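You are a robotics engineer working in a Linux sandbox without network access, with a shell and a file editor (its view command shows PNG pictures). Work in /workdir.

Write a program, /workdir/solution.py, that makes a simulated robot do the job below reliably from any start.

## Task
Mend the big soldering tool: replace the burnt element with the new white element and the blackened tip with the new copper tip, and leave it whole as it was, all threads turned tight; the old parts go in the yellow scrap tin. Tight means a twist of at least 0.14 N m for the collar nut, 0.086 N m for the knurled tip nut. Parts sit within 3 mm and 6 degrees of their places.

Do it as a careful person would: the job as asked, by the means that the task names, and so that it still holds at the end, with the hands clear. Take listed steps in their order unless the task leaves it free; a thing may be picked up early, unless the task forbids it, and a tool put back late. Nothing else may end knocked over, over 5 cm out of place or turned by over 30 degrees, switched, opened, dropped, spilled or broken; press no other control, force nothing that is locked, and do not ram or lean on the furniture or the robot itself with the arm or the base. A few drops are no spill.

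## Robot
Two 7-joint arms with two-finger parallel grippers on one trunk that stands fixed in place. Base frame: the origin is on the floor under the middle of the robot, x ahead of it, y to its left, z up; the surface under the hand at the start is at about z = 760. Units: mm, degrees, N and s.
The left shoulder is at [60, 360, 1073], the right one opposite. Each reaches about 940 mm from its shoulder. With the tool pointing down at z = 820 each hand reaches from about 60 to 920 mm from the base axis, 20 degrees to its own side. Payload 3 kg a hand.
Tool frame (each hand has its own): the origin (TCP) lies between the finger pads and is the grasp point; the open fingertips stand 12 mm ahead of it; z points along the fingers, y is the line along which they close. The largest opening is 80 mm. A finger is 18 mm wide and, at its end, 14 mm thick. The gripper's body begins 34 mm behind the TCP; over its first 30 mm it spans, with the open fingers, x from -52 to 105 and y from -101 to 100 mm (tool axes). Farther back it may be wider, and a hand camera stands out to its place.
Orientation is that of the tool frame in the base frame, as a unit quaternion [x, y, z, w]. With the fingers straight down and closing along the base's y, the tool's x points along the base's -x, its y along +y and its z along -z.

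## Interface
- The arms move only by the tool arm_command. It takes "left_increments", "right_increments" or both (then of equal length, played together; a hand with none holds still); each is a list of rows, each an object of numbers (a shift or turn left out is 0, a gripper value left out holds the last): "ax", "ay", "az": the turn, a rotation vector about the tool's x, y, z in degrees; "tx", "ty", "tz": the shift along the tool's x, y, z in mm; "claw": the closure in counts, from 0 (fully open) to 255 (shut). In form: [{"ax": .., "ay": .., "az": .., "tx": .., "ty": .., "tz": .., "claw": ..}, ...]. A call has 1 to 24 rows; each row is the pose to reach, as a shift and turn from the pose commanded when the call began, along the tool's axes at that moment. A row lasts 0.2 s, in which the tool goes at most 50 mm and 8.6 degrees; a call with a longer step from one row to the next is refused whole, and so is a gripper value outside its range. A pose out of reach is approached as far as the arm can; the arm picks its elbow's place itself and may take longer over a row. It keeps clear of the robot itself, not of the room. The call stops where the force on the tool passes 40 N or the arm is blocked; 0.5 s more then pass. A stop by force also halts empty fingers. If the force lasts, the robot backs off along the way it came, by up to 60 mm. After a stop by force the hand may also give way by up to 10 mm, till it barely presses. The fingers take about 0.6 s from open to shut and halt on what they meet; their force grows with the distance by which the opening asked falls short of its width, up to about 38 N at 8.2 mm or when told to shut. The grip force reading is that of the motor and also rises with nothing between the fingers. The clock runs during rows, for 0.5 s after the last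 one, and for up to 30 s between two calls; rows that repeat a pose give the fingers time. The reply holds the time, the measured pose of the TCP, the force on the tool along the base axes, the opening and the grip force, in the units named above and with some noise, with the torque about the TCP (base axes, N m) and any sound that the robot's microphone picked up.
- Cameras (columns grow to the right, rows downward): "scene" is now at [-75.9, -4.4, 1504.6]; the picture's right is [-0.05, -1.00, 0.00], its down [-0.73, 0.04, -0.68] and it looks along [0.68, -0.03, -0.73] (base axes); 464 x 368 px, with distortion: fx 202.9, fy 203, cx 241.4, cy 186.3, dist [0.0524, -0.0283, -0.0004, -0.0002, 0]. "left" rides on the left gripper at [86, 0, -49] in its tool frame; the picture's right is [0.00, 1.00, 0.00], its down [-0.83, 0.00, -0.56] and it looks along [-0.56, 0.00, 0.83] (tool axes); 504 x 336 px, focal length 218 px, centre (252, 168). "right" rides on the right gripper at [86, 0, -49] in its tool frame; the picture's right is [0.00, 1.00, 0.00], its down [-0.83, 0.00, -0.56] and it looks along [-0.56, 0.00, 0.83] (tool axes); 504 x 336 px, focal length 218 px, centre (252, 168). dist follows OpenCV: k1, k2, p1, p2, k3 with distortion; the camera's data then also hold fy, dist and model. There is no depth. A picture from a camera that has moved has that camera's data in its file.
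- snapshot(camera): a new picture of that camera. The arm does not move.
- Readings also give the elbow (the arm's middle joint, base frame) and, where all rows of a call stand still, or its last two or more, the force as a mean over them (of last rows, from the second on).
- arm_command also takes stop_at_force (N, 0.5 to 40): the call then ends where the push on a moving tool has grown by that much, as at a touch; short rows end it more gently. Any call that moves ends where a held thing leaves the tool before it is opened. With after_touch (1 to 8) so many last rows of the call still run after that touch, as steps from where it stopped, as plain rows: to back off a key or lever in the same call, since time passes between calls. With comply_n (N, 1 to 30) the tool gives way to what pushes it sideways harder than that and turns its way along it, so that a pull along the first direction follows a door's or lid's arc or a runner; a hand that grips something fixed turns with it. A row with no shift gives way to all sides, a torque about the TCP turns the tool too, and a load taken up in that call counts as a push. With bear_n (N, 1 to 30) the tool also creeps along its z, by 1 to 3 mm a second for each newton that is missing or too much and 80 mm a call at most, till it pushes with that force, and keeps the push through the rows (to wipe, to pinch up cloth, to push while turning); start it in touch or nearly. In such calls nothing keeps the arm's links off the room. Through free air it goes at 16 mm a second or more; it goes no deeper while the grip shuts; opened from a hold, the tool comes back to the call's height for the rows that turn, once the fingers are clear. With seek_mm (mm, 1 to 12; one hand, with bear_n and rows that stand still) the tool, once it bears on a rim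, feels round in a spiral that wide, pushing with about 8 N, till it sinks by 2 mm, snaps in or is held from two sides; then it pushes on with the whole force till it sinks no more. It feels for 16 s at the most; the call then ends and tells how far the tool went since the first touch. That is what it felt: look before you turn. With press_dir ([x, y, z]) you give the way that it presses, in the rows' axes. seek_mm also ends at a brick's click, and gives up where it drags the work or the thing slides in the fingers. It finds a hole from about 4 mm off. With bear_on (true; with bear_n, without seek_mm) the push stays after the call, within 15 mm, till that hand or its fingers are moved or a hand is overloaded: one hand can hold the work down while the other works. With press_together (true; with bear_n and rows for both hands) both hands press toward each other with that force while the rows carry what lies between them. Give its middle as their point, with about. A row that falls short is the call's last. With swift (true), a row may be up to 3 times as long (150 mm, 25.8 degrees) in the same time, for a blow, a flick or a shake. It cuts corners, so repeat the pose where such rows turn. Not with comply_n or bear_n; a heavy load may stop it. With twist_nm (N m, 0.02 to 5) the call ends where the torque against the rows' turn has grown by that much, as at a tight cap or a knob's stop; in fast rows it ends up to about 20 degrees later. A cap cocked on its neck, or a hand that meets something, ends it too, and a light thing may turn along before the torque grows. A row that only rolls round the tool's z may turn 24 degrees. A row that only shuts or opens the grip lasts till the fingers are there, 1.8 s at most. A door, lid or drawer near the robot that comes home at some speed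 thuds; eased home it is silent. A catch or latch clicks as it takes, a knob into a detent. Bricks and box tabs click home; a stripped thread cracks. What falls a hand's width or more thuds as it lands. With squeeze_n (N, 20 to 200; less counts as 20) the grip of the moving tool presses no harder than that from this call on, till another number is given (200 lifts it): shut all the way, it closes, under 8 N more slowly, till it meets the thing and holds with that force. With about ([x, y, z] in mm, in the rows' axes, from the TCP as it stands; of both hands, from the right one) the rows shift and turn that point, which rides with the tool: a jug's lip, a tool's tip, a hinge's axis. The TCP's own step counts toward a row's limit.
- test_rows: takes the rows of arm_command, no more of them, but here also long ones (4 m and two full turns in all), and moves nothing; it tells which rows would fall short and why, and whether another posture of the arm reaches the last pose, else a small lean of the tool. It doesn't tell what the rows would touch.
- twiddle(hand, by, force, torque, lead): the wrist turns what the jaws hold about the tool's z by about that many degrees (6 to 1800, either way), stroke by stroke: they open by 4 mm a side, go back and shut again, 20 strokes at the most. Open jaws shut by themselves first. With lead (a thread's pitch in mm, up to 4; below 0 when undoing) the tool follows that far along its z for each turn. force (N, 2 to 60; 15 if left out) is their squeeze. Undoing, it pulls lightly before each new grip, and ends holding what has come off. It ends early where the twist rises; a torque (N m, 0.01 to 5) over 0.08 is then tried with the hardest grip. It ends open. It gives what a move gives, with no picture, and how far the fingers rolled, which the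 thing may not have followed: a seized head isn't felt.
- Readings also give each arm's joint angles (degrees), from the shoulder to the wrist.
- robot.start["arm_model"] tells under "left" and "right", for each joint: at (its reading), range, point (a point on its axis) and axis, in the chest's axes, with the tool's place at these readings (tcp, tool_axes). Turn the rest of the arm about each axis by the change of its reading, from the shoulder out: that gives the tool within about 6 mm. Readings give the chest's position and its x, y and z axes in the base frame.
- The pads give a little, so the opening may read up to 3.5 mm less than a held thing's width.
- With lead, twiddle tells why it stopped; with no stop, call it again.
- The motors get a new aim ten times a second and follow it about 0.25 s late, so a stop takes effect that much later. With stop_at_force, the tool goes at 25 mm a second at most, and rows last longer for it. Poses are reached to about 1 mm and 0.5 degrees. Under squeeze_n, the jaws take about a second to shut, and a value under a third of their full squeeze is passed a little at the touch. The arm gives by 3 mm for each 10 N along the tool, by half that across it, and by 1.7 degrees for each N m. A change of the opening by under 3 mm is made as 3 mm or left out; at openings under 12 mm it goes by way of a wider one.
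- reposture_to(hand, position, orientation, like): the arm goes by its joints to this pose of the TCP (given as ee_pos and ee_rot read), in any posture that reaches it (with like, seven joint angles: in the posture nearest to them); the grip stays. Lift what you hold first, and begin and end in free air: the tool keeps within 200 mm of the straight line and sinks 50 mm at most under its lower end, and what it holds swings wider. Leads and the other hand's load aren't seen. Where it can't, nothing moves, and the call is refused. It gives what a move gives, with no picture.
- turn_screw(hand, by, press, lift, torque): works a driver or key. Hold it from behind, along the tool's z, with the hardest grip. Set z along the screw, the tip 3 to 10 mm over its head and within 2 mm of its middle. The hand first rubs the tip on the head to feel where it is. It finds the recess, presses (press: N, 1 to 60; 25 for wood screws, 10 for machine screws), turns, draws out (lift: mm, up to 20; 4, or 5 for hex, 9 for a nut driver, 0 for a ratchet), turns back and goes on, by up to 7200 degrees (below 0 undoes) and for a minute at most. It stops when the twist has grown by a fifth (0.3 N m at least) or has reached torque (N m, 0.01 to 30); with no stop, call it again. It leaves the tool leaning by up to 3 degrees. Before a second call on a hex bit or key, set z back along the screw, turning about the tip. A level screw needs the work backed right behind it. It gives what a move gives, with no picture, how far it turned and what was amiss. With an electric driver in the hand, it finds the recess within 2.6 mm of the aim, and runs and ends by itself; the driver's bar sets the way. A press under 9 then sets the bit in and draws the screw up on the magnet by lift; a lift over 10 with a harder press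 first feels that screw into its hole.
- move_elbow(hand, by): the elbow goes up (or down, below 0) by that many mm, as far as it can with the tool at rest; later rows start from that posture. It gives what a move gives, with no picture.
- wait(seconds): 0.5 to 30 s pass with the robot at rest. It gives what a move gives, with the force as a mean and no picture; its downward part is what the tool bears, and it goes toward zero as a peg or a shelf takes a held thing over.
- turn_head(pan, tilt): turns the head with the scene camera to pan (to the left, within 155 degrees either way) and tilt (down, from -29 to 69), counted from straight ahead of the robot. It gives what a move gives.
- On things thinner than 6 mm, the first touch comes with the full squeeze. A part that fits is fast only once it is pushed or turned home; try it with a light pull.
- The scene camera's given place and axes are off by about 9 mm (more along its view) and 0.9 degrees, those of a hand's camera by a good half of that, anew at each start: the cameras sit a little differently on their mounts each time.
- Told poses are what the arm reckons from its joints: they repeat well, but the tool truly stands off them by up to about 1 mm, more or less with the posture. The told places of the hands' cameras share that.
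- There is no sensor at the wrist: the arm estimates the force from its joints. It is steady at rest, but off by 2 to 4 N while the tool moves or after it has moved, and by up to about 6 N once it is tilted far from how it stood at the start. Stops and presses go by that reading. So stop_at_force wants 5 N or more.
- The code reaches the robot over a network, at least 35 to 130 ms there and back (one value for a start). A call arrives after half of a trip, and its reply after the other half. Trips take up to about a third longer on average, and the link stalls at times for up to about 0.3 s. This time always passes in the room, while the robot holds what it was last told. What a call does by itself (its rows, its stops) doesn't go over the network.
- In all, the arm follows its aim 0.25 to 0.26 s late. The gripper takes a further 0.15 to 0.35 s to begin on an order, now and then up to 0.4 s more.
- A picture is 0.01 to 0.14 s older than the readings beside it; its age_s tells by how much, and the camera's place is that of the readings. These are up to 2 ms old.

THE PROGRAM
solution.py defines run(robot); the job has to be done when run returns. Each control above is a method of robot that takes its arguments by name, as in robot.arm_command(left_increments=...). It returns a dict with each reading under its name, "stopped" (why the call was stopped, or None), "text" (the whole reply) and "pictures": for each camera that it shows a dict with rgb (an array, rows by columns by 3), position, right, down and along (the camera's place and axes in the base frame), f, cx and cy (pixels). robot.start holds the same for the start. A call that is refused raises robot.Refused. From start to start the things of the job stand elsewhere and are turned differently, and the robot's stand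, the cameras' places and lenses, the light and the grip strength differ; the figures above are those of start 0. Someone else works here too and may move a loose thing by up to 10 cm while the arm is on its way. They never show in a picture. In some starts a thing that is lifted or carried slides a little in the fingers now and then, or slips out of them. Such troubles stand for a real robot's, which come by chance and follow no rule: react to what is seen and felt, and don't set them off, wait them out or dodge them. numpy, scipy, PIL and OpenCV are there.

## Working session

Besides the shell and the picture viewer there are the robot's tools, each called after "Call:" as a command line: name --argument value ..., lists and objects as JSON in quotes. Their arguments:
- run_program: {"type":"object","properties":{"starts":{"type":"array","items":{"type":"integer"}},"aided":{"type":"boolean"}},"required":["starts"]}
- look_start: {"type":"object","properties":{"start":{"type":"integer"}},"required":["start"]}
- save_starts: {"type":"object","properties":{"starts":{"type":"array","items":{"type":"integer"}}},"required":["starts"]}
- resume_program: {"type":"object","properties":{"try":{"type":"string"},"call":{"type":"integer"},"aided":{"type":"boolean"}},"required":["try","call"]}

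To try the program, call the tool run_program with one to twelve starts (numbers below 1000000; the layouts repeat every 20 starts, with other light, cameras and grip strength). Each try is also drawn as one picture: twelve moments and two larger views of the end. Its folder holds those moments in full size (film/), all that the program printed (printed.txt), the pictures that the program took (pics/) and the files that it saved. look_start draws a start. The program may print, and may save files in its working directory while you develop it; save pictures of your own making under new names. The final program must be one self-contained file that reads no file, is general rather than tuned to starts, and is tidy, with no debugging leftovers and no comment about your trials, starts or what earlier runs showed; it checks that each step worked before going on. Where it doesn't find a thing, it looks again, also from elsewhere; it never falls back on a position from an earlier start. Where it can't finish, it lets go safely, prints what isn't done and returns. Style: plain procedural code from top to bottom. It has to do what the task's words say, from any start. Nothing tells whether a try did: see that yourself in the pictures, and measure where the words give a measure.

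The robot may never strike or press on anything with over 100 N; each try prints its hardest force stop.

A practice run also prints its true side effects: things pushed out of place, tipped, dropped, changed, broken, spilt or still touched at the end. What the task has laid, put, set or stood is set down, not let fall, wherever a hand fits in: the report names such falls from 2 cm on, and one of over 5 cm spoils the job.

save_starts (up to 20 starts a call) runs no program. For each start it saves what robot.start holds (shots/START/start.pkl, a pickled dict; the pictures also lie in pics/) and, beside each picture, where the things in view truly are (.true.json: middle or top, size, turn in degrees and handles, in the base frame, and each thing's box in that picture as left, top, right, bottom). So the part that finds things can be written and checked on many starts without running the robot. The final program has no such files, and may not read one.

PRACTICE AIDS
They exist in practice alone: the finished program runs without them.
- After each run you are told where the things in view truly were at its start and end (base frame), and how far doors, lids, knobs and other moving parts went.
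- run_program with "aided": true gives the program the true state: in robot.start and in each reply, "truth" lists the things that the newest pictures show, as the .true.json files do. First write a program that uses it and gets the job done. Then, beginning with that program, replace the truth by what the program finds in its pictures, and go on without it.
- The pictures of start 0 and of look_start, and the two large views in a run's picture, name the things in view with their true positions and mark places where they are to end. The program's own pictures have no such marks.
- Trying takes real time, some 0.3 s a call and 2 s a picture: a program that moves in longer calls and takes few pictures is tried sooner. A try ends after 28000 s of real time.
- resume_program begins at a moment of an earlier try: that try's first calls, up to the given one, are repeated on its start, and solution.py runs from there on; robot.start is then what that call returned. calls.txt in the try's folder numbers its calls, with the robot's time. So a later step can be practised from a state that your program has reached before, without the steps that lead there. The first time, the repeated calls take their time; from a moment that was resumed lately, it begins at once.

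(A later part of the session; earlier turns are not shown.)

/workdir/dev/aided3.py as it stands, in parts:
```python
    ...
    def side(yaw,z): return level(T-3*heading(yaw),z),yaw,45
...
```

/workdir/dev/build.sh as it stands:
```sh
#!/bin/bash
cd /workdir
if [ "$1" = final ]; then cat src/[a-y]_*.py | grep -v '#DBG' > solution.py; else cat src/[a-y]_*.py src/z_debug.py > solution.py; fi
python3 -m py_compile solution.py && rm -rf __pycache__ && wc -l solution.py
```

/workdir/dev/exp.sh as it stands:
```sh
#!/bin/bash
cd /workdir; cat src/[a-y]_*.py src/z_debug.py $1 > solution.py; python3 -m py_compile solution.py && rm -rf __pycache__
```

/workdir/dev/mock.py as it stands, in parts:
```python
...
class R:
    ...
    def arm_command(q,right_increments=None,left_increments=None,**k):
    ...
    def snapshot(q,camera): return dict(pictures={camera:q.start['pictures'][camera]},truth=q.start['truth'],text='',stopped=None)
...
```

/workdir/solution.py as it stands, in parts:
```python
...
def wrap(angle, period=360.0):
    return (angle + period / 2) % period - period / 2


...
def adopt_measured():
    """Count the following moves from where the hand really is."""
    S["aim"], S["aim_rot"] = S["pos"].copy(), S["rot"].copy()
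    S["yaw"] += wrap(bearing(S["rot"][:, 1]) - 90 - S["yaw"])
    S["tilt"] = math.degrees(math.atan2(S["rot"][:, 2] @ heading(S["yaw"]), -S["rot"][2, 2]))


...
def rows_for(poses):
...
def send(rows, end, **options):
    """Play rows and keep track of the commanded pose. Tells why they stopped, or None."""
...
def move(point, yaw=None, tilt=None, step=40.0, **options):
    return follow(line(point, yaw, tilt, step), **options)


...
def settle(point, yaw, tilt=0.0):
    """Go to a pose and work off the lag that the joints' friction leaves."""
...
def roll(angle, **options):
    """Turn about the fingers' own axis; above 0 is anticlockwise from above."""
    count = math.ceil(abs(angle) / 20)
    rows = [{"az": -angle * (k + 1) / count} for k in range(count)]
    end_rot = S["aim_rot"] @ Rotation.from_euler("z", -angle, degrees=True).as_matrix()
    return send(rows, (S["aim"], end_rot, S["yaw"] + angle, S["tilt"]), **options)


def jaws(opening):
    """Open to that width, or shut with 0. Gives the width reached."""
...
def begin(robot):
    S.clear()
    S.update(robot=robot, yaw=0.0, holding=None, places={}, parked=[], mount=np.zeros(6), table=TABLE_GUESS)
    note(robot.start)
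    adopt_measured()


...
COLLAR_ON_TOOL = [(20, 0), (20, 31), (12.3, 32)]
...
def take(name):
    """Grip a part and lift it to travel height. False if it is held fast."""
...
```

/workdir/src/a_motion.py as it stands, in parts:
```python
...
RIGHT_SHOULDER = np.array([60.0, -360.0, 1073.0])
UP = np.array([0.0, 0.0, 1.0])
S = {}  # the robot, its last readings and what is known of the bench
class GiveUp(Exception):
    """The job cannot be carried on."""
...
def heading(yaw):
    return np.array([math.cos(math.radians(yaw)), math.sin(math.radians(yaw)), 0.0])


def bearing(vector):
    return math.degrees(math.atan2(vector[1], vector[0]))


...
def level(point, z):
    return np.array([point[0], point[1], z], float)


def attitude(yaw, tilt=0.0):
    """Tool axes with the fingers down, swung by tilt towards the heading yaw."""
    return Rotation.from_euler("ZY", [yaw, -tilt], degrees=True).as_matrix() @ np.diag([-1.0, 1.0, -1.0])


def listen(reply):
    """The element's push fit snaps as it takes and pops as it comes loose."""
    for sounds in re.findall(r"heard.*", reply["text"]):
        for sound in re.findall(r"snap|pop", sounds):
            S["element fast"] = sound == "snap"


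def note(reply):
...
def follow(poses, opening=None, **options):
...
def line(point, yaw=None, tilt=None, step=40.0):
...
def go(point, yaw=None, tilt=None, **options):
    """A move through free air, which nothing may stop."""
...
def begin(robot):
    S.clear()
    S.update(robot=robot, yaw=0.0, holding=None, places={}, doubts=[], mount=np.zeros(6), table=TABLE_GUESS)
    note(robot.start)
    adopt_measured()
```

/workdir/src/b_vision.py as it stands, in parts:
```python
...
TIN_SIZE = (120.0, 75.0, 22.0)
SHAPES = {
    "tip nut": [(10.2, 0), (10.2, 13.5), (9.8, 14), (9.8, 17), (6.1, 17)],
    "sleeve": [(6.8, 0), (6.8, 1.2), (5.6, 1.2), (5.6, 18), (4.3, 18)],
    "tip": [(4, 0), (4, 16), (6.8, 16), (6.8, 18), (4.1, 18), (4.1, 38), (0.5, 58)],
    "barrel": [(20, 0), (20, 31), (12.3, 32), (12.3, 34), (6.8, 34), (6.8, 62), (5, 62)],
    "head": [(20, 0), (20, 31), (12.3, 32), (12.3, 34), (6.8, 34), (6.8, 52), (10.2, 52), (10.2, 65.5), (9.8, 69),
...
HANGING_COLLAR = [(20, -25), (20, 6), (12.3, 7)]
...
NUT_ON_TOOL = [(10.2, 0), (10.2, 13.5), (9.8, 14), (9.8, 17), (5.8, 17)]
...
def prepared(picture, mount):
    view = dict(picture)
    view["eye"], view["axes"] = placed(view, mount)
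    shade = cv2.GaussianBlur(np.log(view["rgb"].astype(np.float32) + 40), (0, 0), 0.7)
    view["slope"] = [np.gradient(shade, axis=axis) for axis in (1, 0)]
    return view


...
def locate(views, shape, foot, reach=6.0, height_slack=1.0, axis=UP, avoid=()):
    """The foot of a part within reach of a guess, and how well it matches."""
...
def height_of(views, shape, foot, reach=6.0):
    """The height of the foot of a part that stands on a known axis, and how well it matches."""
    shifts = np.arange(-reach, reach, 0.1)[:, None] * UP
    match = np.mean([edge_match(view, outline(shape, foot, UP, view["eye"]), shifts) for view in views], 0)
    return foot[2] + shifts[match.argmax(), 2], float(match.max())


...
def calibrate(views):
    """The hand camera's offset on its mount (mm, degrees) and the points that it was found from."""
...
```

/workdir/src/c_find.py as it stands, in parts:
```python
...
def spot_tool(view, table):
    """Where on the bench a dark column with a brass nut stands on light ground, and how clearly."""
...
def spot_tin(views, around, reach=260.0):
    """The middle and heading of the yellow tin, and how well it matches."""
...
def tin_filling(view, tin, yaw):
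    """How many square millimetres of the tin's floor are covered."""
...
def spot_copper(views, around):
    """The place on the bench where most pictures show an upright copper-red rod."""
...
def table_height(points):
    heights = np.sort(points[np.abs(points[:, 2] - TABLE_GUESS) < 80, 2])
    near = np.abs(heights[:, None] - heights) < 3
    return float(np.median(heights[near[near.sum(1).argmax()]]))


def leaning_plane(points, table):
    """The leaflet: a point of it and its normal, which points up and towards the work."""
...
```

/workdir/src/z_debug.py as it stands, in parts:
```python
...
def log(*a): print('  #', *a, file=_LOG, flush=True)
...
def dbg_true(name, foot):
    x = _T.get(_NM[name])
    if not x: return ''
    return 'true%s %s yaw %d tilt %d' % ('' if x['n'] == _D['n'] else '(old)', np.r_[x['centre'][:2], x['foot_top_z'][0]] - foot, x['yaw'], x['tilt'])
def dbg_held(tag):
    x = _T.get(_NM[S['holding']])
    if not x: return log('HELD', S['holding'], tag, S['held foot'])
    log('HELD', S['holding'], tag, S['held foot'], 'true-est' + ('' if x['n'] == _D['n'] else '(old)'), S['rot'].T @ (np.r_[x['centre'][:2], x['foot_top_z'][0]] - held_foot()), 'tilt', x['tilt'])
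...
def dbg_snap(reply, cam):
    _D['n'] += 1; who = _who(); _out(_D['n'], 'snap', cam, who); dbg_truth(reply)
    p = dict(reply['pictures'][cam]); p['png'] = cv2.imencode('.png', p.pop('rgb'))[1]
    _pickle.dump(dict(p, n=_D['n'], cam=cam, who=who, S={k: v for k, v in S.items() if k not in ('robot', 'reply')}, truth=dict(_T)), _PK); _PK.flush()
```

```bash
cd /workdir; sed -i 's/    """The element.s push fit snaps as it takes and pops as it comes loose."""/    """The push fit of the element snaps as it takes and pops as it comes loose."""/; s/S\["element fast"\] = sound == "snap"/S["popped"] = sound == "pop"/; s/holding=None, places={}, doubts=\[\], mount=np.zeros(6), table=TABLE_GUESS)/holding=None, popped=False, places={}, scrap=0, doubts=[],\n             mount=np.zeros(6), table=TABLE_GUESS)/' src/a_motion.py
cat > src/d_bench.py <<'E'


# ---------------------------------------------------------------- the bench

# grip: TCP over the foot; width: of the part there; seat: its foot over the bench when built in;
# lead: how far it slides on or in; pull: the most that lifting it may take.
# The barrel carries shield and collar; the head is the barrel with tip, sleeve and tip nut screwed on.
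PARTS = {
    "tip nut": dict(shape="tip nut", grip=20.6, width=20.0, seat=172.0, lead=48, pull=9),
    "sleeve": dict(shape="sleeve", grip=16.0, width=11.0, seat=180.0, lead=40, pull=15),
    "old tip": dict(shape="tip", grip=36.0, width=8.0, seat=162.0, lead=16, pull=30),
    "barrel": dict(shape="barrel", grip=58.0, width=13.3, seat=116.0, lead=65, pull=12),
    "spacer": dict(shape="spacer", grip=23.5, width=27.4, seat=100.0, lead=56, pull=30),
    "old element": dict(shape="element", grip=55.0, width=8.0, seat=90.0, lead=10, pull=38),
    "new element": dict(shape="element", grip=55.0, width=8.0, seat=91.0, lead=10, pull=38),
    "new tip": dict(shape="tip", grip=37.0, width=8.0, seat=161.0, lead=16, pull=30),
    "head": dict(shape="head", grip=73.0, width=20.0, seat=116.0, lead=65, pull=12),
}
TRAVEL = 275.0  # TCP over the bench at which every carried part clears the tool
RACK_HEIGHT = 18.0
COLLAR_FOOT = 91.0
COLLAR_TRAVEL = 7.0  # from tight to free
COLLAR_TILT = -77.0  # a nearly level hand passes under the tip
NUT_FOOT = 168.0
SURE_MATCH = 0.22
TIN_MATCH = 0.45
# Offsets tried in turn where a part catches: along the pads, across them.
NUDGES = [(1, 0), (-1, 0), (0, 1), (0, -1), (2.2, 0), (-2.2, 0), (1.2, 1.2), (-1.2, -1.2), (1.2, -1.2), (-1.2, 1.2),
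          (3.5, 0), (-3.5, 0)]
# Spots beside the stand for the parts that go back: towards the leaflet, away from the rack.
SPOTS = [(-60, 130), (-25, 110), (45, 140), (-85, 70), (-15, 165), (-65, 175), (30, 185), (-90, 100), (-90, 0),
         (-85, -70), (-50, -105), (-85, -130), (-45, -160)]


def above(point, height):
    return level(point, S["table"] + height)


def on_tool(height):
    return above(S["axis"], height)


def shape_of(name):
    return SHAPES[PARTS[name]["shape"]]


def standing_shape(name):
    """The outline of a standing part, less what the rack hides."""
    if name.startswith("new"):
        return [(radius, max(height, RACK_HEIGHT - 2)) for radius, height in shape_of(name)[1:]]
    return shape_of(name)


def beyond_tin(points):
    """How far points lie outside the tin, seen from above."""
    return np.maximum(np.abs((points - S["tin"]) @ heading(S["tin yaw"])) - TIN_SIZE[0] / 2,
                      np.abs((points - S["tin"]) @ heading(S["tin yaw"] + 90)) - TIN_SIZE[1] / 2)


def clearance(point, yaw, tilt=0.0, opening=30.0, apart_from=None):
    """The least gap between the hand at that pose and what stands on the bench."""
    body = [(x, y, z) for z in (-34, -64, -100) for x in (-32, 0, 32) for y in range(-100, 101, 10)]
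    body += [(x, y, z) for z in (-34, -64) for x in (-52, 50, 70, 90, 105) for y in (-30, 0, 30)]
    body += [(x, side * (opening / 2 + out), z) for x in (-9, 9) for side in (-1, 1)
             for out, z in ((0, 12), (14, 12), (18, -10), (35, -30))]
    body = point + np.array(body) @ attitude(yaw, tilt).T
    height = body[:, 2] - S["table"]
    posts = [(S["axis"], 22, 130), (S["axis"], 50, 35)]
    for name, foot in [(name, on_tool(PARTS[name]["seat"])) for name in S["built in"]] + list(S["places"].items()):
        radius, length = np.max(shape_of(name), axis=0)
        if name != apart_from:
            posts.append((foot, radius, foot[2] - S["table"] + length))
    gaps = [np.maximum(np.linalg.norm((body - foot)[:, :2], axis=1) - radius, height - top)
            for foot, radius, top in posts]
    gaps.append(S["leaflet"] + np.minimum(height * S["lean"], 55) - (body - S["axis"]) @ heading(S["ahead"]))
    if apart_from != "tin":
        gaps.append(np.maximum(beyond_tin(body), height - TIN_SIZE[2] + 2 * (height > TIN_SIZE[2])))
    return float(np.min(gaps))


def wrist_can(yaw):
    return -90 <= yaw - S["radial"] <= 180


def free_yaw(name, foot):
    """The turn of the hand that leaves most room for gripping a part there, or None if there is no room."""
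    point, opening = foot + PARTS[name]["grip"] * UP, PARTS[name]["width"] + 16
    gaps = {yaw: min(clearance(point, yaw, 0, opening, name), 12)
            for yaw in S["usual yaw"] + np.arange(-180, 181, 15) if wrist_can(yaw)}
    yaw = max(gaps, key=lambda yaw: gaps[yaw] - 0.03 * abs(yaw - S["usual yaw"]))
    return yaw if gaps[yaw] > 2 else None


def rise():
    """Straight up to travel height, the fingers turning down on the way."""
    height = S["aim"][2] - S["table"]
    if abs(S["tilt"]) > 5 and height < 125:
        go(above(S["aim"], 130))
    if abs(S["tilt"]) > 1 or height < TRAVEL - 2:
        go(above(S["aim"], max(TRAVEL, height)), S["yaw"], 0)


def over_tool(height, yaw, opening=None):
    """Bring the hand over the tool, no lower than that height, and turn it there."""
    if np.linalg.norm((S["aim"] - S["axis"])[:2]) > 5:
        rise()
    go(on_tool(max(S["aim"][2] - S["table"], height)), opening=opening)
    go(S["aim"], yaw, 0)


# ---------------------------------------------------------------- finding the things

def photo(camera="right"):
    reply = S["robot"].snapshot(camera=camera)
    listen(reply)
    dbg_snap(reply, camera)  #DBG
    return prepared(reply["pictures"][camera], S["mount"] if camera == "right" else np.zeros(6))


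def look(point, yaw, tilt=0.0, **options):
    """A picture from that pose, taken at rest."""
    poses = line(point, yaw, tilt)
    why = follow(poses + poses[-1:] * 2, **options)
    if why:
        raise GiveUp(f"a move was stopped: {why}")
    return photo()


def look_round_tool():
    over_tool(242, S["radial"] + 160)
    return [look(on_tool(242), S["radial"] + turn) for turn in (160, 70, -20)]


def park_left_arm():
    way = np.array([400.0, 400.0, 1200.0]) - S["reply"]["left_ee_pos"]
    way = Rotation.from_quat(S["reply"]["left_ee_rot"]).inv().apply(way)
    count = min(24, math.ceil(np.linalg.norm(way) / 40))
    rows = [dict(zip(("tx", "ty", "tz"), map(float, way * (k + 1) / count))) for k in range(count)]
    note(S["robot"].arm_command(left_increments=rows))


def calibrate_over(middle):
    """Find how the hand camera sits, and the bench top. Gives the pictures and the points seen in them."""
    S["radial"] = radial = bearing(middle - RIGHT_SHOULDER)
    go(above(middle, 360), radial - 60, 0, opening=80)
    aside = 60 * heading(radial + 30)
    poses = [(0, 350, -60, 0), (1, 300, -60, 0), (-1, 300, -60, 0), (0, 295, -60, 20), (0, 295, -60, -20)]
    poses += [(0, 285, turn, 0) for turn in (-85, -30, 30, 90, 150)]
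    views = [look(above(middle + step * aside, height), radial + turn, tilt) for step, height, turn, tilt in poses]
    S["mount"], points = calibrate(views)
    points = points[np.linalg.norm((points - middle)[:, :2], axis=1) < 420]
    S["table"] = table_height(points)
    return [prepared(view, S["mount"]) for view in views], points


def find_tool():
    """Find the tool and the leaflet behind it. Gives the pictures of the bench."""
    for pan in (None, 0, -30, 30):
        if pan is not None:
            go(level(S["aim"], 1200))
            go(np.array([450.0, -450.0, 1200.0]), 0, 0)
            note(S["robot"].turn_head(pan=pan, tilt=45))
        middle, clarity = spot_tool(photo("scene"), S["table"])
        if clarity < 0.5:
            continue
        views, points = calibrate_over(middle)
        S["axis"], match = locate(views[-5:], SHAPES["tool"], above(middle, COLLAR_FOOT), 75)
        spot, normal, count = leaning_plane(points, S["table"])
        log("TOOL", "%.2f %.2f" % (clarity, match), count, len(points))  #DBG
        if match > SURE_MATCH and count > 20:
            break
    else:
        raise GiveUp("the soldering tool is not to be seen")
    S["radial"] = bearing(S["axis"] - RIGHT_SHOULDER)
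    close = look_round_tool()
    S["axis"] = locate(close, SHAPES["tool"], S["axis"], 3)[0]
    S["nut height"] = height_of(close, NUT_ON_TOOL, on_tool(NUT_FOOT))[0]
    S["ahead"] = bearing(-normal)
    S["leaflet"] = (spot - on_tool(0)) @ normal / (heading(S["ahead"]) @ normal)
    S["lean"] = normal[2] / np.linalg.norm(normal[:2])
    return views


def search(name, around):
    """Look over the bench from above for a standing part that is not where it was expected."""
    rise()
    others = [foot for other, foot in S["places"].items() if other != name] + [S["axis"]]
    for centre, reach in ((around, 75), (around, 150), (S["axis"], 270)):
        views = [look(above(centre, TRAVEL), S["radial"] + turn) for turn in (-60, 30, 120)]
        foot, match = locate(views, standing_shape(name), above(centre, 0), reach, avoid=others)
        log("SEARCH", name, foot, "%.2f" % match)  #DBG
        if match > SURE_MATCH:
            return foot
    raise GiveUp(f"the {name} is not to be found standing on the bench")


def find_tin():
    """Find the tin from above. Gives how much of its floor is covered."""
    rise()
    sweep = [S["radial"] + turn for turn in (-60, 30, 120)]
    for centre, yaws, reach in ((S["tin"], [S["usual yaw"]], 130), (S["tin"], sweep, 200), (S["axis"], sweep, 300)):
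        views = [look(above(centre, TRAVEL), yaw) for yaw in yaws]
        tin, tin_yaw, match = spot_tin(views, above(centre, 0), reach)
        log("TIN", tin, tin_yaw, "%.2f" % match, [tin_filling(view, tin, tin_yaw) for view in views])  #DBG
        if match > TIN_MATCH:
            S["tin"], S["tin yaw"] = tin, tin_yaw
            return tin_filling(views[0], tin, tin_yaw)
    raise GiveUp("the scrap tin is not to be seen")


def survey():
    """Find the tool, the new parts and the tin."""
    S["built in"] = {"tip nut", "sleeve", "old tip", "barrel", "spacer", "old element"}
    park_left_arm()
    views = find_tool()
    guess = spot_copper(views, on_tool(0))
    for name, reach in (("new tip", 8), ("new element", 60)):
        foot, match = locate(views, standing_shape(name), guess, reach, avoid=S["places"].values())
        log("NEW", name, foot, "%.2f" % match)  #DBG
        S["places"][name] = guess = foot if match > SURE_MATCH - 0.06 else search(name, guess)
    S["rack side"] = np.sign((guess - S["axis"]) @ heading(S["ahead"] + 90))
    S["usual yaw"] = S["ahead"] + 35 * S["rack side"]
    S["tin"], S["tin yaw"], match = spot_tin(views, on_tool(0))
    log("SURVEY", S["mount"], "table %.1f" % S["table"], "axis", S["axis"], "nut %.1f" % S["nut height"], "ahead %.1f leaflet %.1f" % (S["ahead"], S["leaflet"]), S["tin"], S["tin yaw"], "%.2f" % match)  #DBG
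    if match < TIN_MATCH:
        find_tin()


def crosswise_pose(name, foot, yaw):
    """The lowest pose over a part from which the hand can look across its gripping turn and swing back."""
    for height in (112, 145, 175, 205, 235):
        for turn in (90, -90, 70, -70):
            gaps = [clearance(above(foot, height), yaw + turn * share, 0, PARTS[name]["width"] + 16, name)
                    for share in np.linspace(0, 1, 7)]
            if height > shape_of(name)[-1][1] + 40 and wrist_can(yaw + turn) and min(gaps) > 10:
                return above(foot, height), yaw + turn
    return above(foot, TRAVEL), yaw + (90 if wrist_can(yaw + 90) else -90)


def find_again(name):
    """Measure from two sides where a part stands. The hand ends over it, open and turned for the grip."""
    shape, foot = standing_shape(name), S["places"][name]
    for _ in range(4):
        yaw = free_yaw(name, foot)
        if yaw is not None:
            point, across = crosswise_pose(name, foot, yaw)
            rise()
            go(above(foot, TRAVEL), across, 0, opening=PARTS[name]["width"] + 16)
            views = [look(point, across)]
            seen, match = locate(views, shape, foot, 8)
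            log("HIGH", name, seen - foot, "%.2f" % match, point[2], across, yaw)  #DBG
            if match > SURE_MATCH - 0.04:
                go(point, yaw, 0)
                views.append(look(level(seen, foot[2] + shape[-1][1] + 36), yaw))
                seen, match = locate(views, shape, level(seen, foot[2]), 4)
                log("CLOSE", name, seen, seen - foot, "%.2f" % match, dbg_true(name, seen))  #DBG
                if match > SURE_MATCH:
                    S["places"][name] = above(seen, 0) if abs(seen[2] - S["table"]) < 4 else seen
                    return S["places"][name], yaw
        foot = search(name, foot)
    raise GiveUp(f"the {name} is not to be found where the hand can take it")
E
```

```text
(no output)
```

```bash
cd /workdir; cat > src/e_parts.py <<'E'


# ---------------------------------------------------------------- handling parts

def hand_for(foot, yaw):
    """Where the TCP must be for the held part to stand at foot."""
    return foot - attitude(yaw) @ S["held foot"]


def held_foot():
    return S["pos"] + S["rot"] @ S["held foot"]


def release():
    jaws(min(S["width"] + 16, 80))


def take(name):
    """Grip a part and lift it to travel height. Tells what was amiss: "missed", "stuck" or None."""
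    part = PARTS[name]
    opening = part["width"] + 16
    if name in S["places"]:
        foot, yaw = find_again(name)
    else:
        foot, yaw = on_tool(part["seat"]), S["usual yaw"]
        over_tool(part["seat"] + part["grip"] + 30, yaw, opening)
    point = foot + part["grip"] * UP
    settle(point + 22 * UP, yaw)
    blocked = move(point, yaw, 0, step=5, stop_at_force=8)
    if blocked or abs(jaws(0) - part["width"]) > 2.2:
        log("MISSED", name, blocked, S["width"])  #DBG
        jaws(opening)
        rise()
        return "missed"
    S["holding"] = name
    S["held foot"] = S["rot"].T @ (foot - S["pos"]) * [1, 0, 1]
    dbg_held("grip")  #DBG
    start = S["aim"]
    for height, step in ((6, 1), (40, 4)):
        if move(start + height * UP, step=step, stop_at_force=part["pull"]):
            log("STUCK", name, S["pos"] - start)  #DBG
            move(start, step=1.25, stop_at_force=part["pull"] + 5)
            jaws(opening)
            return "stuck"
    go(above(start, TRAVEL), step=25)
    S["places"].pop(name, None)
    S["built in"].discard(name)
    return None


def check_hold():
    """See whether the part has slid in the fingers, and allow for it. Gives the picture."""
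    shape = shape_of(S["holding"])
    if S["holding"] in ("barrel", "head"):
        shape = HANGING_COLLAR + shape[3:]
    view = look(S["aim"], S["yaw"])
    height, match = height_of([view], shape, held_foot(), 14)
    slid = held_foot()[2] - height
    log("HOLD", S["holding"], "%.1f %.2f" % (slid, match))  #DBG
    if abs(slid) > 2.5 and match > SURE_MATCH:
        S["held foot"][2] += slid
    dbg_held("look")  #DBG
    return view


def lower(foot, yaw, lead):
    """Bring the held part down by touch. Gives how far it stopped above foot."""
    point = hand_for(foot, yaw)
    go(level(point, S["aim"][2]), yaw, 0)
    go(point + (lead + 20) * UP)
    adopt_measured()
    settle(point + (lead + 8) * UP, yaw)
    if not move(point + 3 * UP, step=1.25, stop_at_force=6):
        move(point - 8 * UP, step=1, stop_at_force=5)
    dbg_held("down %.1f" % (S["pos"][2] - point[2]))  #DBG
    return S["pos"][2] - point[2]


def spot_is_free(name, foot):
    gaps = [np.linalg.norm((foot - other)[:2]) for other in S["places"].values()]
    return min(gaps, default=99) > 38 and beyond_tin(foot) > 28 and free_yaw(name, foot) is not None


def park(name):
    """Stand the held part on a free spot beside the stand."""
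    for forward, aside in SPOTS:
        foot = on_tool(0) + forward * heading(S["ahead"]) - aside * S["rack side"] * heading(S["ahead"] + 90)
        if not spot_is_free(name, foot):
            continue
        go(above(foot, TRAVEL), free_yaw(name, foot), 0)
        tin, tin_yaw, match = spot_tin([check_hold()], foot, 130)
        if match > TIN_MATCH and np.linalg.norm(tin - foot) < 110:
            S["tin"], S["tin yaw"] = tin, tin_yaw
        if spot_is_free(name, foot) and -5 < lower(foot, free_yaw(name, foot), 26 if name in ("barrel", "head") else 0) < 12:
            S["places"][name] = above(held_foot(), 0)
            release()
            rise()
            return True
        rise()
    raise GiveUp(f"there is no free spot for the {name}")


def feel_in(name, yaw):
    """Lower the held part onto its seat, feeling for the way where it catches. Tells whether it got there."""
    foot = on_tool(PARTS[name]["seat"])
    high = lower(foot, yaw, PARTS[name]["lead"])
    for forward, aside in NUDGES:
        if high < 3.5:
            break
        log("CAUGHT", name, "%.1f" % high)  #DBG
        if name in ("tip nut", "sleeve", "spacer"):
            send([{}, {}], (S["aim"], S["aim_rot"], yaw, 0), bear_n=8, seek_mm=3)
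            adopt_measured()
        if held_foot()[2] - foot[2] > high - 3:
            point = hand_for(foot + forward * heading(yaw) + aside * heading(yaw + 90), yaw)
            go(S["aim"] + 5 * UP, step=2.5)
            settle(level(point, S["aim"][2]), yaw)
        move(level(S["aim"], hand_for(foot, yaw)[2] - 8), step=1, stop_at_force=5)
        high = held_foot()[2] - foot[2]
        dbg_held("again %.1f" % high)  #DBG
    return -6 < high < 3.5


def build_in(name):
    """Put the held part in its place on the tool. Tells whether it is seen there."""
    seat, shape, yaw = PARTS[name]["seat"], shape_of(name), S["usual yaw"]
    go(on_tool(TRAVEL), yaw, 0)
    check_hold()
    if not feel_in(name, yaw):
        go(on_tool(TRAVEL), step=10)
        park(name)
        return False
    release()
    over = on_tool(seat + shape[-1][1] + 45)
    go(over)
    for turn in (0, 70):
        height, match = height_of([look(over, yaw + turn)], shape, on_tool(seat), 4)
        log("BUILT", name, "%.1f %.2f" % (height - on_tool(seat)[2], match), dbg_true(name, on_tool(seat)))  #DBG
        if match > 0.08:
            S["built in"].add(name)
            return True
    return False


def press_element():
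    """Push the element into its catch with the shut fingertips."""
    top = PARTS["new element"]["seat"] + shape_of("new element")[-1][1] + 12
    over_tool(top + 30, S["usual yaw"])
    jaws(0)
    for _ in range(3):
        settle(on_tool(top + 10), S["usual yaw"])
        if not move(on_tool(top - 6), step=1, stop_at_force=5):
            raise GiveUp("the white element is not in its socket")
        move(S["aim"] - 18 * UP, step=0.8, stop_at_force=31)
        go(on_tool(top + 25), step=5)
        if not S["popped"]:
            return


def tin_approach(length):
    """A leaning pose of the hand from which a rod tips over along the tin, and that the arm can take."""
    choices = []
    for turn in (0, 10, -10, 20, -20, 30, -30):
        for yaw in S["tin yaw"] + turn + 180 * np.arange(-2, 3):
            for tilt in (-30, -20):
                point = S["tin"] + 4 * UP - 25 * heading(yaw) - length * attitude(yaw, tilt)[:, 2]
                gap = clearance(point, yaw, tilt, apart_from="tin")
                if wrist_can(yaw) and gap > 6:
                    choices.append((min(gap, 25) - 0.2 * abs(turn) - 0.5 * (tilt + 30), point, yaw, tilt))
    for _, point, yaw, tilt in sorted(choices, key=lambda choice: -choice[0]):
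        route = [(above(point, TRAVEL), (S["yaw"] + yaw) / 2, 0), (above(point, TRAVEL), yaw, 0),
                 (above(point, 205), yaw, tilt / 2), (above(point, 135), yaw, tilt), (point, yaw, tilt)]
        if "fall short" not in S["robot"].test_rows(right_increments=rows_for(route))["text"]:
            return point, yaw, tilt
    raise GiveUp("the scrap tin cannot be reached")


def more_in_tin():
    """Tells whether another part has come to lie in the tin."""
    for _ in range(2):
        filling = find_tin()
        if filling > S["scrap"] + 100:
            S["scrap"] = filling
            return True
    return False


def scrap(name):
    """Lay the held rod into the tin."""
    for _ in range(4):
        find_tin()
        point, yaw, tilt = tin_approach(S["held foot"][2])
        go(above(point, TRAVEL), yaw, 0)
        tin, tin_yaw, match = spot_tin([look(above(point, 130), yaw, tilt)], S["tin"], 130)
        log("TIN2", tin - S["tin"], tin_yaw, "%.2f" % match, yaw, tilt)  #DBG
        if match > 0.35 and np.linalg.norm(tin - S["tin"]) < 14 and abs(wrap(tin_yaw - S["tin yaw"], 180)) < 15:
            if not move(point + 12 * UP, step=5, stop_at_force=6):
                move(point - 8 * UP, step=1, stop_at_force=5)
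            log("TIN3", S["pos"] - point)  #DBG
            if S["pos"][2] - point[2] < 16:
                jaws(30)
                if not more_in_tin():
                    S["doubts"].append(f"the {name} is not to be seen in the tin")
                return True
    raise GiveUp("the way into the scrap tin is blocked")


def transfer(name, deliver, loosen=None):
    """Take a part and deliver it; after a slip, find it and begin again."""
    troubles = []
    for _ in range(8):
        try:
            troubles.append(take(name))
            if troubles[-1] is None and deliver(name):
                return
        except Dropped:
            log("DROPPED", name, S["pos"], dbg_true(name, S["pos"]))  #DBG
            troubles.append("dropped")
            if np.linalg.norm((S["pos"] - S["axis"])[:2]) > 12:
                S["places"][name] = above(held_foot(), 0)
            else:
                S["places"].pop(name, None)
            jaws(PARTS[name]["width"] + 16)
            rise()
            if deliver is scrap and more_in_tin():
                S["places"].pop(name, None)
                return
        if troubles[-1] == "stuck" and loosen and name not in S["places"]:
            loosen()
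        if troubles[-2:] == ["missed", "missed"]:
            S["places"][name] = search(name, S["places"].get(name, on_tool(0)))
            S["built in"].discard(name)
    raise GiveUp(f"the {name} could not be moved")
E
cat > src/f_job.py <<'E'


# ---------------------------------------------------------------- the tip nut

def turn_nut(way, presses, height):
    """Half turns of the tip nut, way 1 undoing; pressing on it keeps the barrel from spinning along."""
    yaw = S["radial"] + 70 - 90 * way
    over_tool(215, yaw, 32)
    for press in presses:
        settle(on_tool(height + PARTS["tip nut"]["grip"]), yaw)
        if abs(jaws(0) - PARTS["tip nut"]["width"]) > 2.2:
            raise GiveUp("the tip nut is not on the tool")
        roll(180 * way, bear_n=press)
        jaws(32)
        height = min(max(height + 0.5 * way, NUT_FOOT), PARTS["tip nut"]["seat"])
        go(above(S["aim"], height + PARTS["tip nut"]["grip"] + 1))
        roll(-180 * way)


def undo_nut():
    turn_nut(1, [25] + [10] * 8, NUT_FOOT)


def undo_nut_further():
    turn_nut(1, [30, 15, 10], NUT_FOOT + 2)


def tighten_nut():
    """Screw the tip nut down, tighten it against the pressed barrel, and see that it is as low as it was."""
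    high = PARTS["tip nut"]["seat"] - NUT_FOOT
    for allowed in (1.3, 1.8, 2.3):
        turn_nut(-1, [8] * math.ceil(2 * high + 1.5) + [24, 24], NUT_FOOT + high)
        seen, match = height_of(look_round_tool(), NUT_ON_TOOL, on_tool(NUT_FOOT))
        high = seen - S["nut height"]
        log("NUT", "%.1f %.2f" % (high, match), dbg_true("tip nut", on_tool(NUT_FOOT)))  #DBG
        if high < allowed:
            S["built in"] = {"new element", "spacer", "head"}
            return
    raise GiveUp("the tip nut does not go down its thread")


# ---------------------------------------------------------------- the collar nut

def at_collar(turn, lift, back=0.0):
    """The pose for gripping the collar from the side, turn counted from the line of the arm."""
    yaw = S["radial"] + turn
    point = on_tool(COLLAR_FOOT + 23 + lift) + 3 * heading(yaw)
    return point - back * attitude(yaw, COLLAR_TILT)[:, 2], yaw, COLLAR_TILT


def swing(turn, begin_lift, end_lift, **options):
    """Swing the hand round the collar to that turn."""
    first = S["yaw"] - S["radial"]
    count = max(1, math.ceil(abs(turn - first) / 7))
    return follow([at_collar(first + (turn - first) * share, begin_lift + (end_lift - begin_lift) * share)
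                   for share in np.arange(1, count + 1) / count], **options)


def collar_lift():
    """Look at the collar from the side. Gives how far it stands above where it was first seen."""
    view = look(*at_collar(SWING_MIDDLE, 0, 70), opening=58)
    height, match = height_of([view], COLLAR_ON_TOOL, on_tool(COLLAR_FOOT + 3), 9)
    log("COLLAR", "%.1f %.2f" % (height - S["table"], match), dbg_true("collar", on_tool(COLLAR_FOOT)))  #DBG
    return min(max(height - S.setdefault("collar height", height), 0), COLLAR_TRAVEL)


def face_collar():
    point, yaw, tilt = at_collar(SWING_MIDDLE, 0, 70)
    rise()
    go(above(point, TRAVEL), yaw, 0)
    go(above(point, TRAVEL), yaw, tilt)


def close_in(lift):
    go(*at_collar(SWING_MIDDLE, lift, 20))
    adopt_measured()
    go(*at_collar(SWING_MIDDLE, lift), step=5, stop_at_force=12)


def grip_collar():
    if abs(jaws(0) - 39) > 3:
        raise GiveUp("the collar nut is not between the fingers")


def leave_collar():
    jaws(58)
    go(*at_collar(S["yaw"] - S["radial"], 0, 70))
    go(above(S["aim"], TRAVEL))
    rise()


def undo_collar():
    """Unscrew the collar until a light pull lifts it."""
    face_collar()
    lift = collar_lift()
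    close_in(lift)
    for _ in range(28):
        swing(SWING_BEGIN, lift, lift)
        grip_collar()
        raised = min(COLLAR_TRAVEL, lift + (SWING_END - SWING_BEGIN) / 180)
        swing(SWING_END, lift, raised)
        if lift >= COLLAR_TRAVEL:
            if not move(S["aim"] + 4 * UP, step=1, stop_at_force=8):
                move(S["aim"] - 4 * UP, step=1, stop_at_force=6)
                leave_collar()
                return
            move(*at_collar(SWING_END, lift))
        lift = raised
        jaws(54)
    raise GiveUp("the collar nut does not come free")


def tighten_collar():
    """Screw the collar down until it resists three grips in a row, and see that it is as low as it was."""
    face_collar()
    lift = collar_lift()
    for _ in range(3):
        to_go, resisted = 180 * lift + 450, 0
        close_in(lift)
        while to_go > 0 and resisted < 3:
            swing(SWING_END, lift, lift)
            grip_collar()
            stopped = swing(SWING_BEGIN, lift, max(0, lift - (SWING_END - SWING_BEGIN) / 180), twist_nm=0.6)
            turned = SWING_END + S["radial"] - S["yaw"]
            to_go, lift = to_go - turned, max(0, lift - turned / 180)
            resisted = resisted + 1 if stopped else 0
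            if stopped:
                # The hand eases back after such a stop, so the collar is nipped up again before it is let go.
                swing(S["yaw"] - S["radial"] - 13, lift, lift)
            log("TIGHTEN", "%d" % to_go, resisted, S["reply"]["right_moment"], dbg_true("collar", on_tool(COLLAR_FOOT)))  #DBG
            jaws(54)
        swing(SWING_MIDDLE, lift, lift)
        lift = collar_lift()
        if lift < 1.5:
            leave_collar()
            return
    raise GiveUp("the collar nut does not go down its thread")


# ---------------------------------------------------------------- the job

def close_up():
    """Tighten the collar over an element that sits in its catch. Work on the tip nut can jolt it out."""
    for again in (False, True):
        if again:
            undo_collar()
        for _ in range(3):
            if S["popped"]:
                transfer("head", park, undo_collar)
                press_element()
                transfer("head", build_in)
        tighten_collar()
        if not S["popped"]:
            return
    S["doubts"].append("the white element is in its place but was heard to leave its catch")


def let_go():
    """Set down what the hand holds and take the hand clear."""
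    try:
        if S["tilt"] < -50 and S["aim"][2] - S["table"] < 150:
            leave_collar()
        if S["holding"]:
            rise()
            park(S["holding"])
    except (GiveUp, Dropped, S["robot"].Refused) as trouble:
        print(f"The part could not be set aside: {trouble}.")
    try:
        if S["holding"]:
            S["holding"] = None
            move(above(S["aim"], 14), step=1.25, stop_at_force=6)
        release()
        rise()
    except (GiveUp, S["robot"].Refused) as trouble:
        print(f"The hand could not be lifted clear: {trouble}.")


def run(robot):
    begin(robot)
    steps = [
        ("find the tool and the parts", survey),
        ("undo the tip nut", undo_nut),
        ("take off the tip nut", transfer, "tip nut", park, undo_nut_further),
        ("take off the sleeve", transfer, "sleeve", park),
        ("scrap the blackened tip", transfer, "old tip", scrap),
        ("undo the collar nut", undo_collar),
        ("lift off barrel, shield and collar", transfer, "barrel", park, undo_collar),
        ("take off the spacer", transfer, "spacer", park),
        ("scrap the burnt element", transfer, "old element", scrap),
        ("fit the white element", transfer, "new element", build_in),
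        ("push the element home", press_element),
        ("put back the spacer", transfer, "spacer", build_in),
        ("put back barrel, shield and collar", transfer, "barrel", build_in),
        ("fit the copper tip", transfer, "new tip", build_in),
        ("put back the sleeve", transfer, "sleeve", build_in),
        ("put back the tip nut", transfer, "tip nut", build_in),
        ("tighten the tip nut", tighten_nut),
        ("tighten the collar nut", close_up),
    ]
    for done, (title, step, *details) in enumerate(steps):
        log("STEP", title)  #DBG
        try:
            step(*details)
        except (GiveUp, robot.Refused) as trouble:
            log("GIVEUP", trouble)  #DBG
            let_go()
            print(f"Stopped because {trouble}. Not done: " + "; ".join(step[0] for step in steps[done:]) + ".")
            break
    else:
        dbg_end()  #DBG
        print("The soldering tool is mended, with both nuts tight.")
    for doubt in S["doubts"]:
        print(f"In doubt: {doubt}.")
E
python3 - <<'E'
s=open('/workdir/src/d_bench.py').read()
s=s.replace('''NUT_FOOT = 168.0
''','''SWING_BEGIN, SWING_MIDDLE, SWING_END = 62.0, 105.0, 152.0  # turns of that hand, clear of leaflet and joint ends
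NUT_FOOT = 168.0
''')
open('/workdir/src/d_bench.py','w').write(s)
E
cat >> src/z_debug.py <<'E'
def dbg_end():
    pass
E
dev/build.sh; python3 -m pyflakes solution.py 2>/dev/null; grep -h "# SURVEY" runs/025*/log.txt | sed 's/.*leaflet//' | cut -c1-12 | tr '\n' ' '; ls dev
```

```text
1209 solution.py
 106.1 184 {  106.4 160 {  107.0 223 {  105.8 163 {  99.3 131 {'  106.5 142 {  107.4 97 {'  106.9 144 { aided1.py
aided2.py
aided3.py
build.sh
cal1.py
cal2.py
collar.py
exp.sh
exp1.py
exp2.py
exp3.py
exp4.py
final.py
k1.py
k2.py
k3.py
kin.py
last.sh
layouts.py
lib.py
lib0.py
lib1.py
lib2.py
lib3.py
mock.py
mont.py
mounts.pkl
parts.pkl
short.py
slides.py
sounds.py
t1.py
t2.py
t3.py
t4.py
v1.py
vload.py
```

```bash
cd /workdir; python3 - <<'E'
s=open('src/d_bench.py').read()
s=s.replace("height - TIN_SIZE[2] + 2 * (height > TIN_SIZE[2])))","height - TIN_SIZE[2]))")
open('src/d_bench.py','w').write(s)
s=open('src/f_job.py').read()
s=s.replace('''def let_go():''','''def withdraw():
    go(above(S["aim"], TRAVEL + 100))


def let_go():''')
s=s.replace('''        ("tighten the collar nut", close_up),
''','''        ("tighten the collar nut", close_up),
        ("take the hand clear", withdraw),
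''')
s=s.replace('''def undo_nut():
''','''def undo_nut():
    dbg_begin()  #DBG
''')
open('src/f_job.py','w').write(s)
E
cat >> src/z_debug.py <<'E'
def dbg_begin():
    pass
E
cat > dev/nuttest.py <<'E'

def nut_test(tag):
    yaw = S['radial'] - 20; look_round_tool(); over_tool(215, yaw, 32); o = []
    rel = lambda: (_T['knurled tip nut']['yaw'], _T['steel barrel']['yaw'])
    for press in (3, 6, 9, 12, 15, 18, 22, 26):
        settle(on_tool(NUT_FOOT + 20.6), yaw); jaws(0); a = rel()
        roll(30, bear_n=press); b = rel(); jaws(32); go(above(S['aim'], NUT_FOOT + 21.6)); roll(-30)
        d = wrap((b[0] - a[0]) - (b[1] - a[1])); o.append('%d:%d/%d' % (press, d, wrap(b[1] - a[1])))
        if d > 20: break
    print(tag, 'press:nut-barrel/barrel', *o)
def dbg_begin(): nut_test('before')
def dbg_end(): log('END'); photo(); nut_test('after')
E
cat > dev/names.py <<'E'
import symtable,builtins,ast,sys
src=open('/workdir/solution.py').read(); t=symtable.symtable(src,'s','exec'); top={s.get_name() for s in t.get_symbols() if s.is_assigned() or s.is_imported() or s.is_namespace()}
used=set()
def walk(t):
    for s in t.get_symbols():
        if s.is_referenced() and (s.is_global() or t.get_type()=='module'):
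            used.add(s.get_name())
            if s.get_name() not in top and not hasattr(builtins,s.get_name()): print('undefined',s.get_name(),'in',t.get_name())
        if t.get_type()=='function' and s.is_local() and not s.is_referenced() and not s.is_parameter() and s.get_name()!='_' and not any(s.get_name() in [x.get_name() for x in c.get_symbols()] for c in t.get_children()): print('unused local',s.get_name(),'in',t.get_name())
    for c in t.get_children(): walk(c)
walk(t); print('unused top',top-used-{'run'}); print('long lines',[i+1 for i,l in enumerate(src.split('\n')) if len(l)>120][:20])
E
dev/build.sh final; python3 dev/names.py; dev/exp.sh dev/nuttest.py; python3 dev/names.py | grep undefined
```

```text
1140 solution.py
unused local begin_rot in send
unused local shade in prepared
unused local redness in spot_copper
unused local point in free_yaw
unused local opening in free_yaw
unused local aside in calibrate_over
unused local height in build_in
unused local match in tighten_nut
unused local match in collar_lift
unused local title in run
unused top {'ndimage'}
long lines [203, 250, 795]
```

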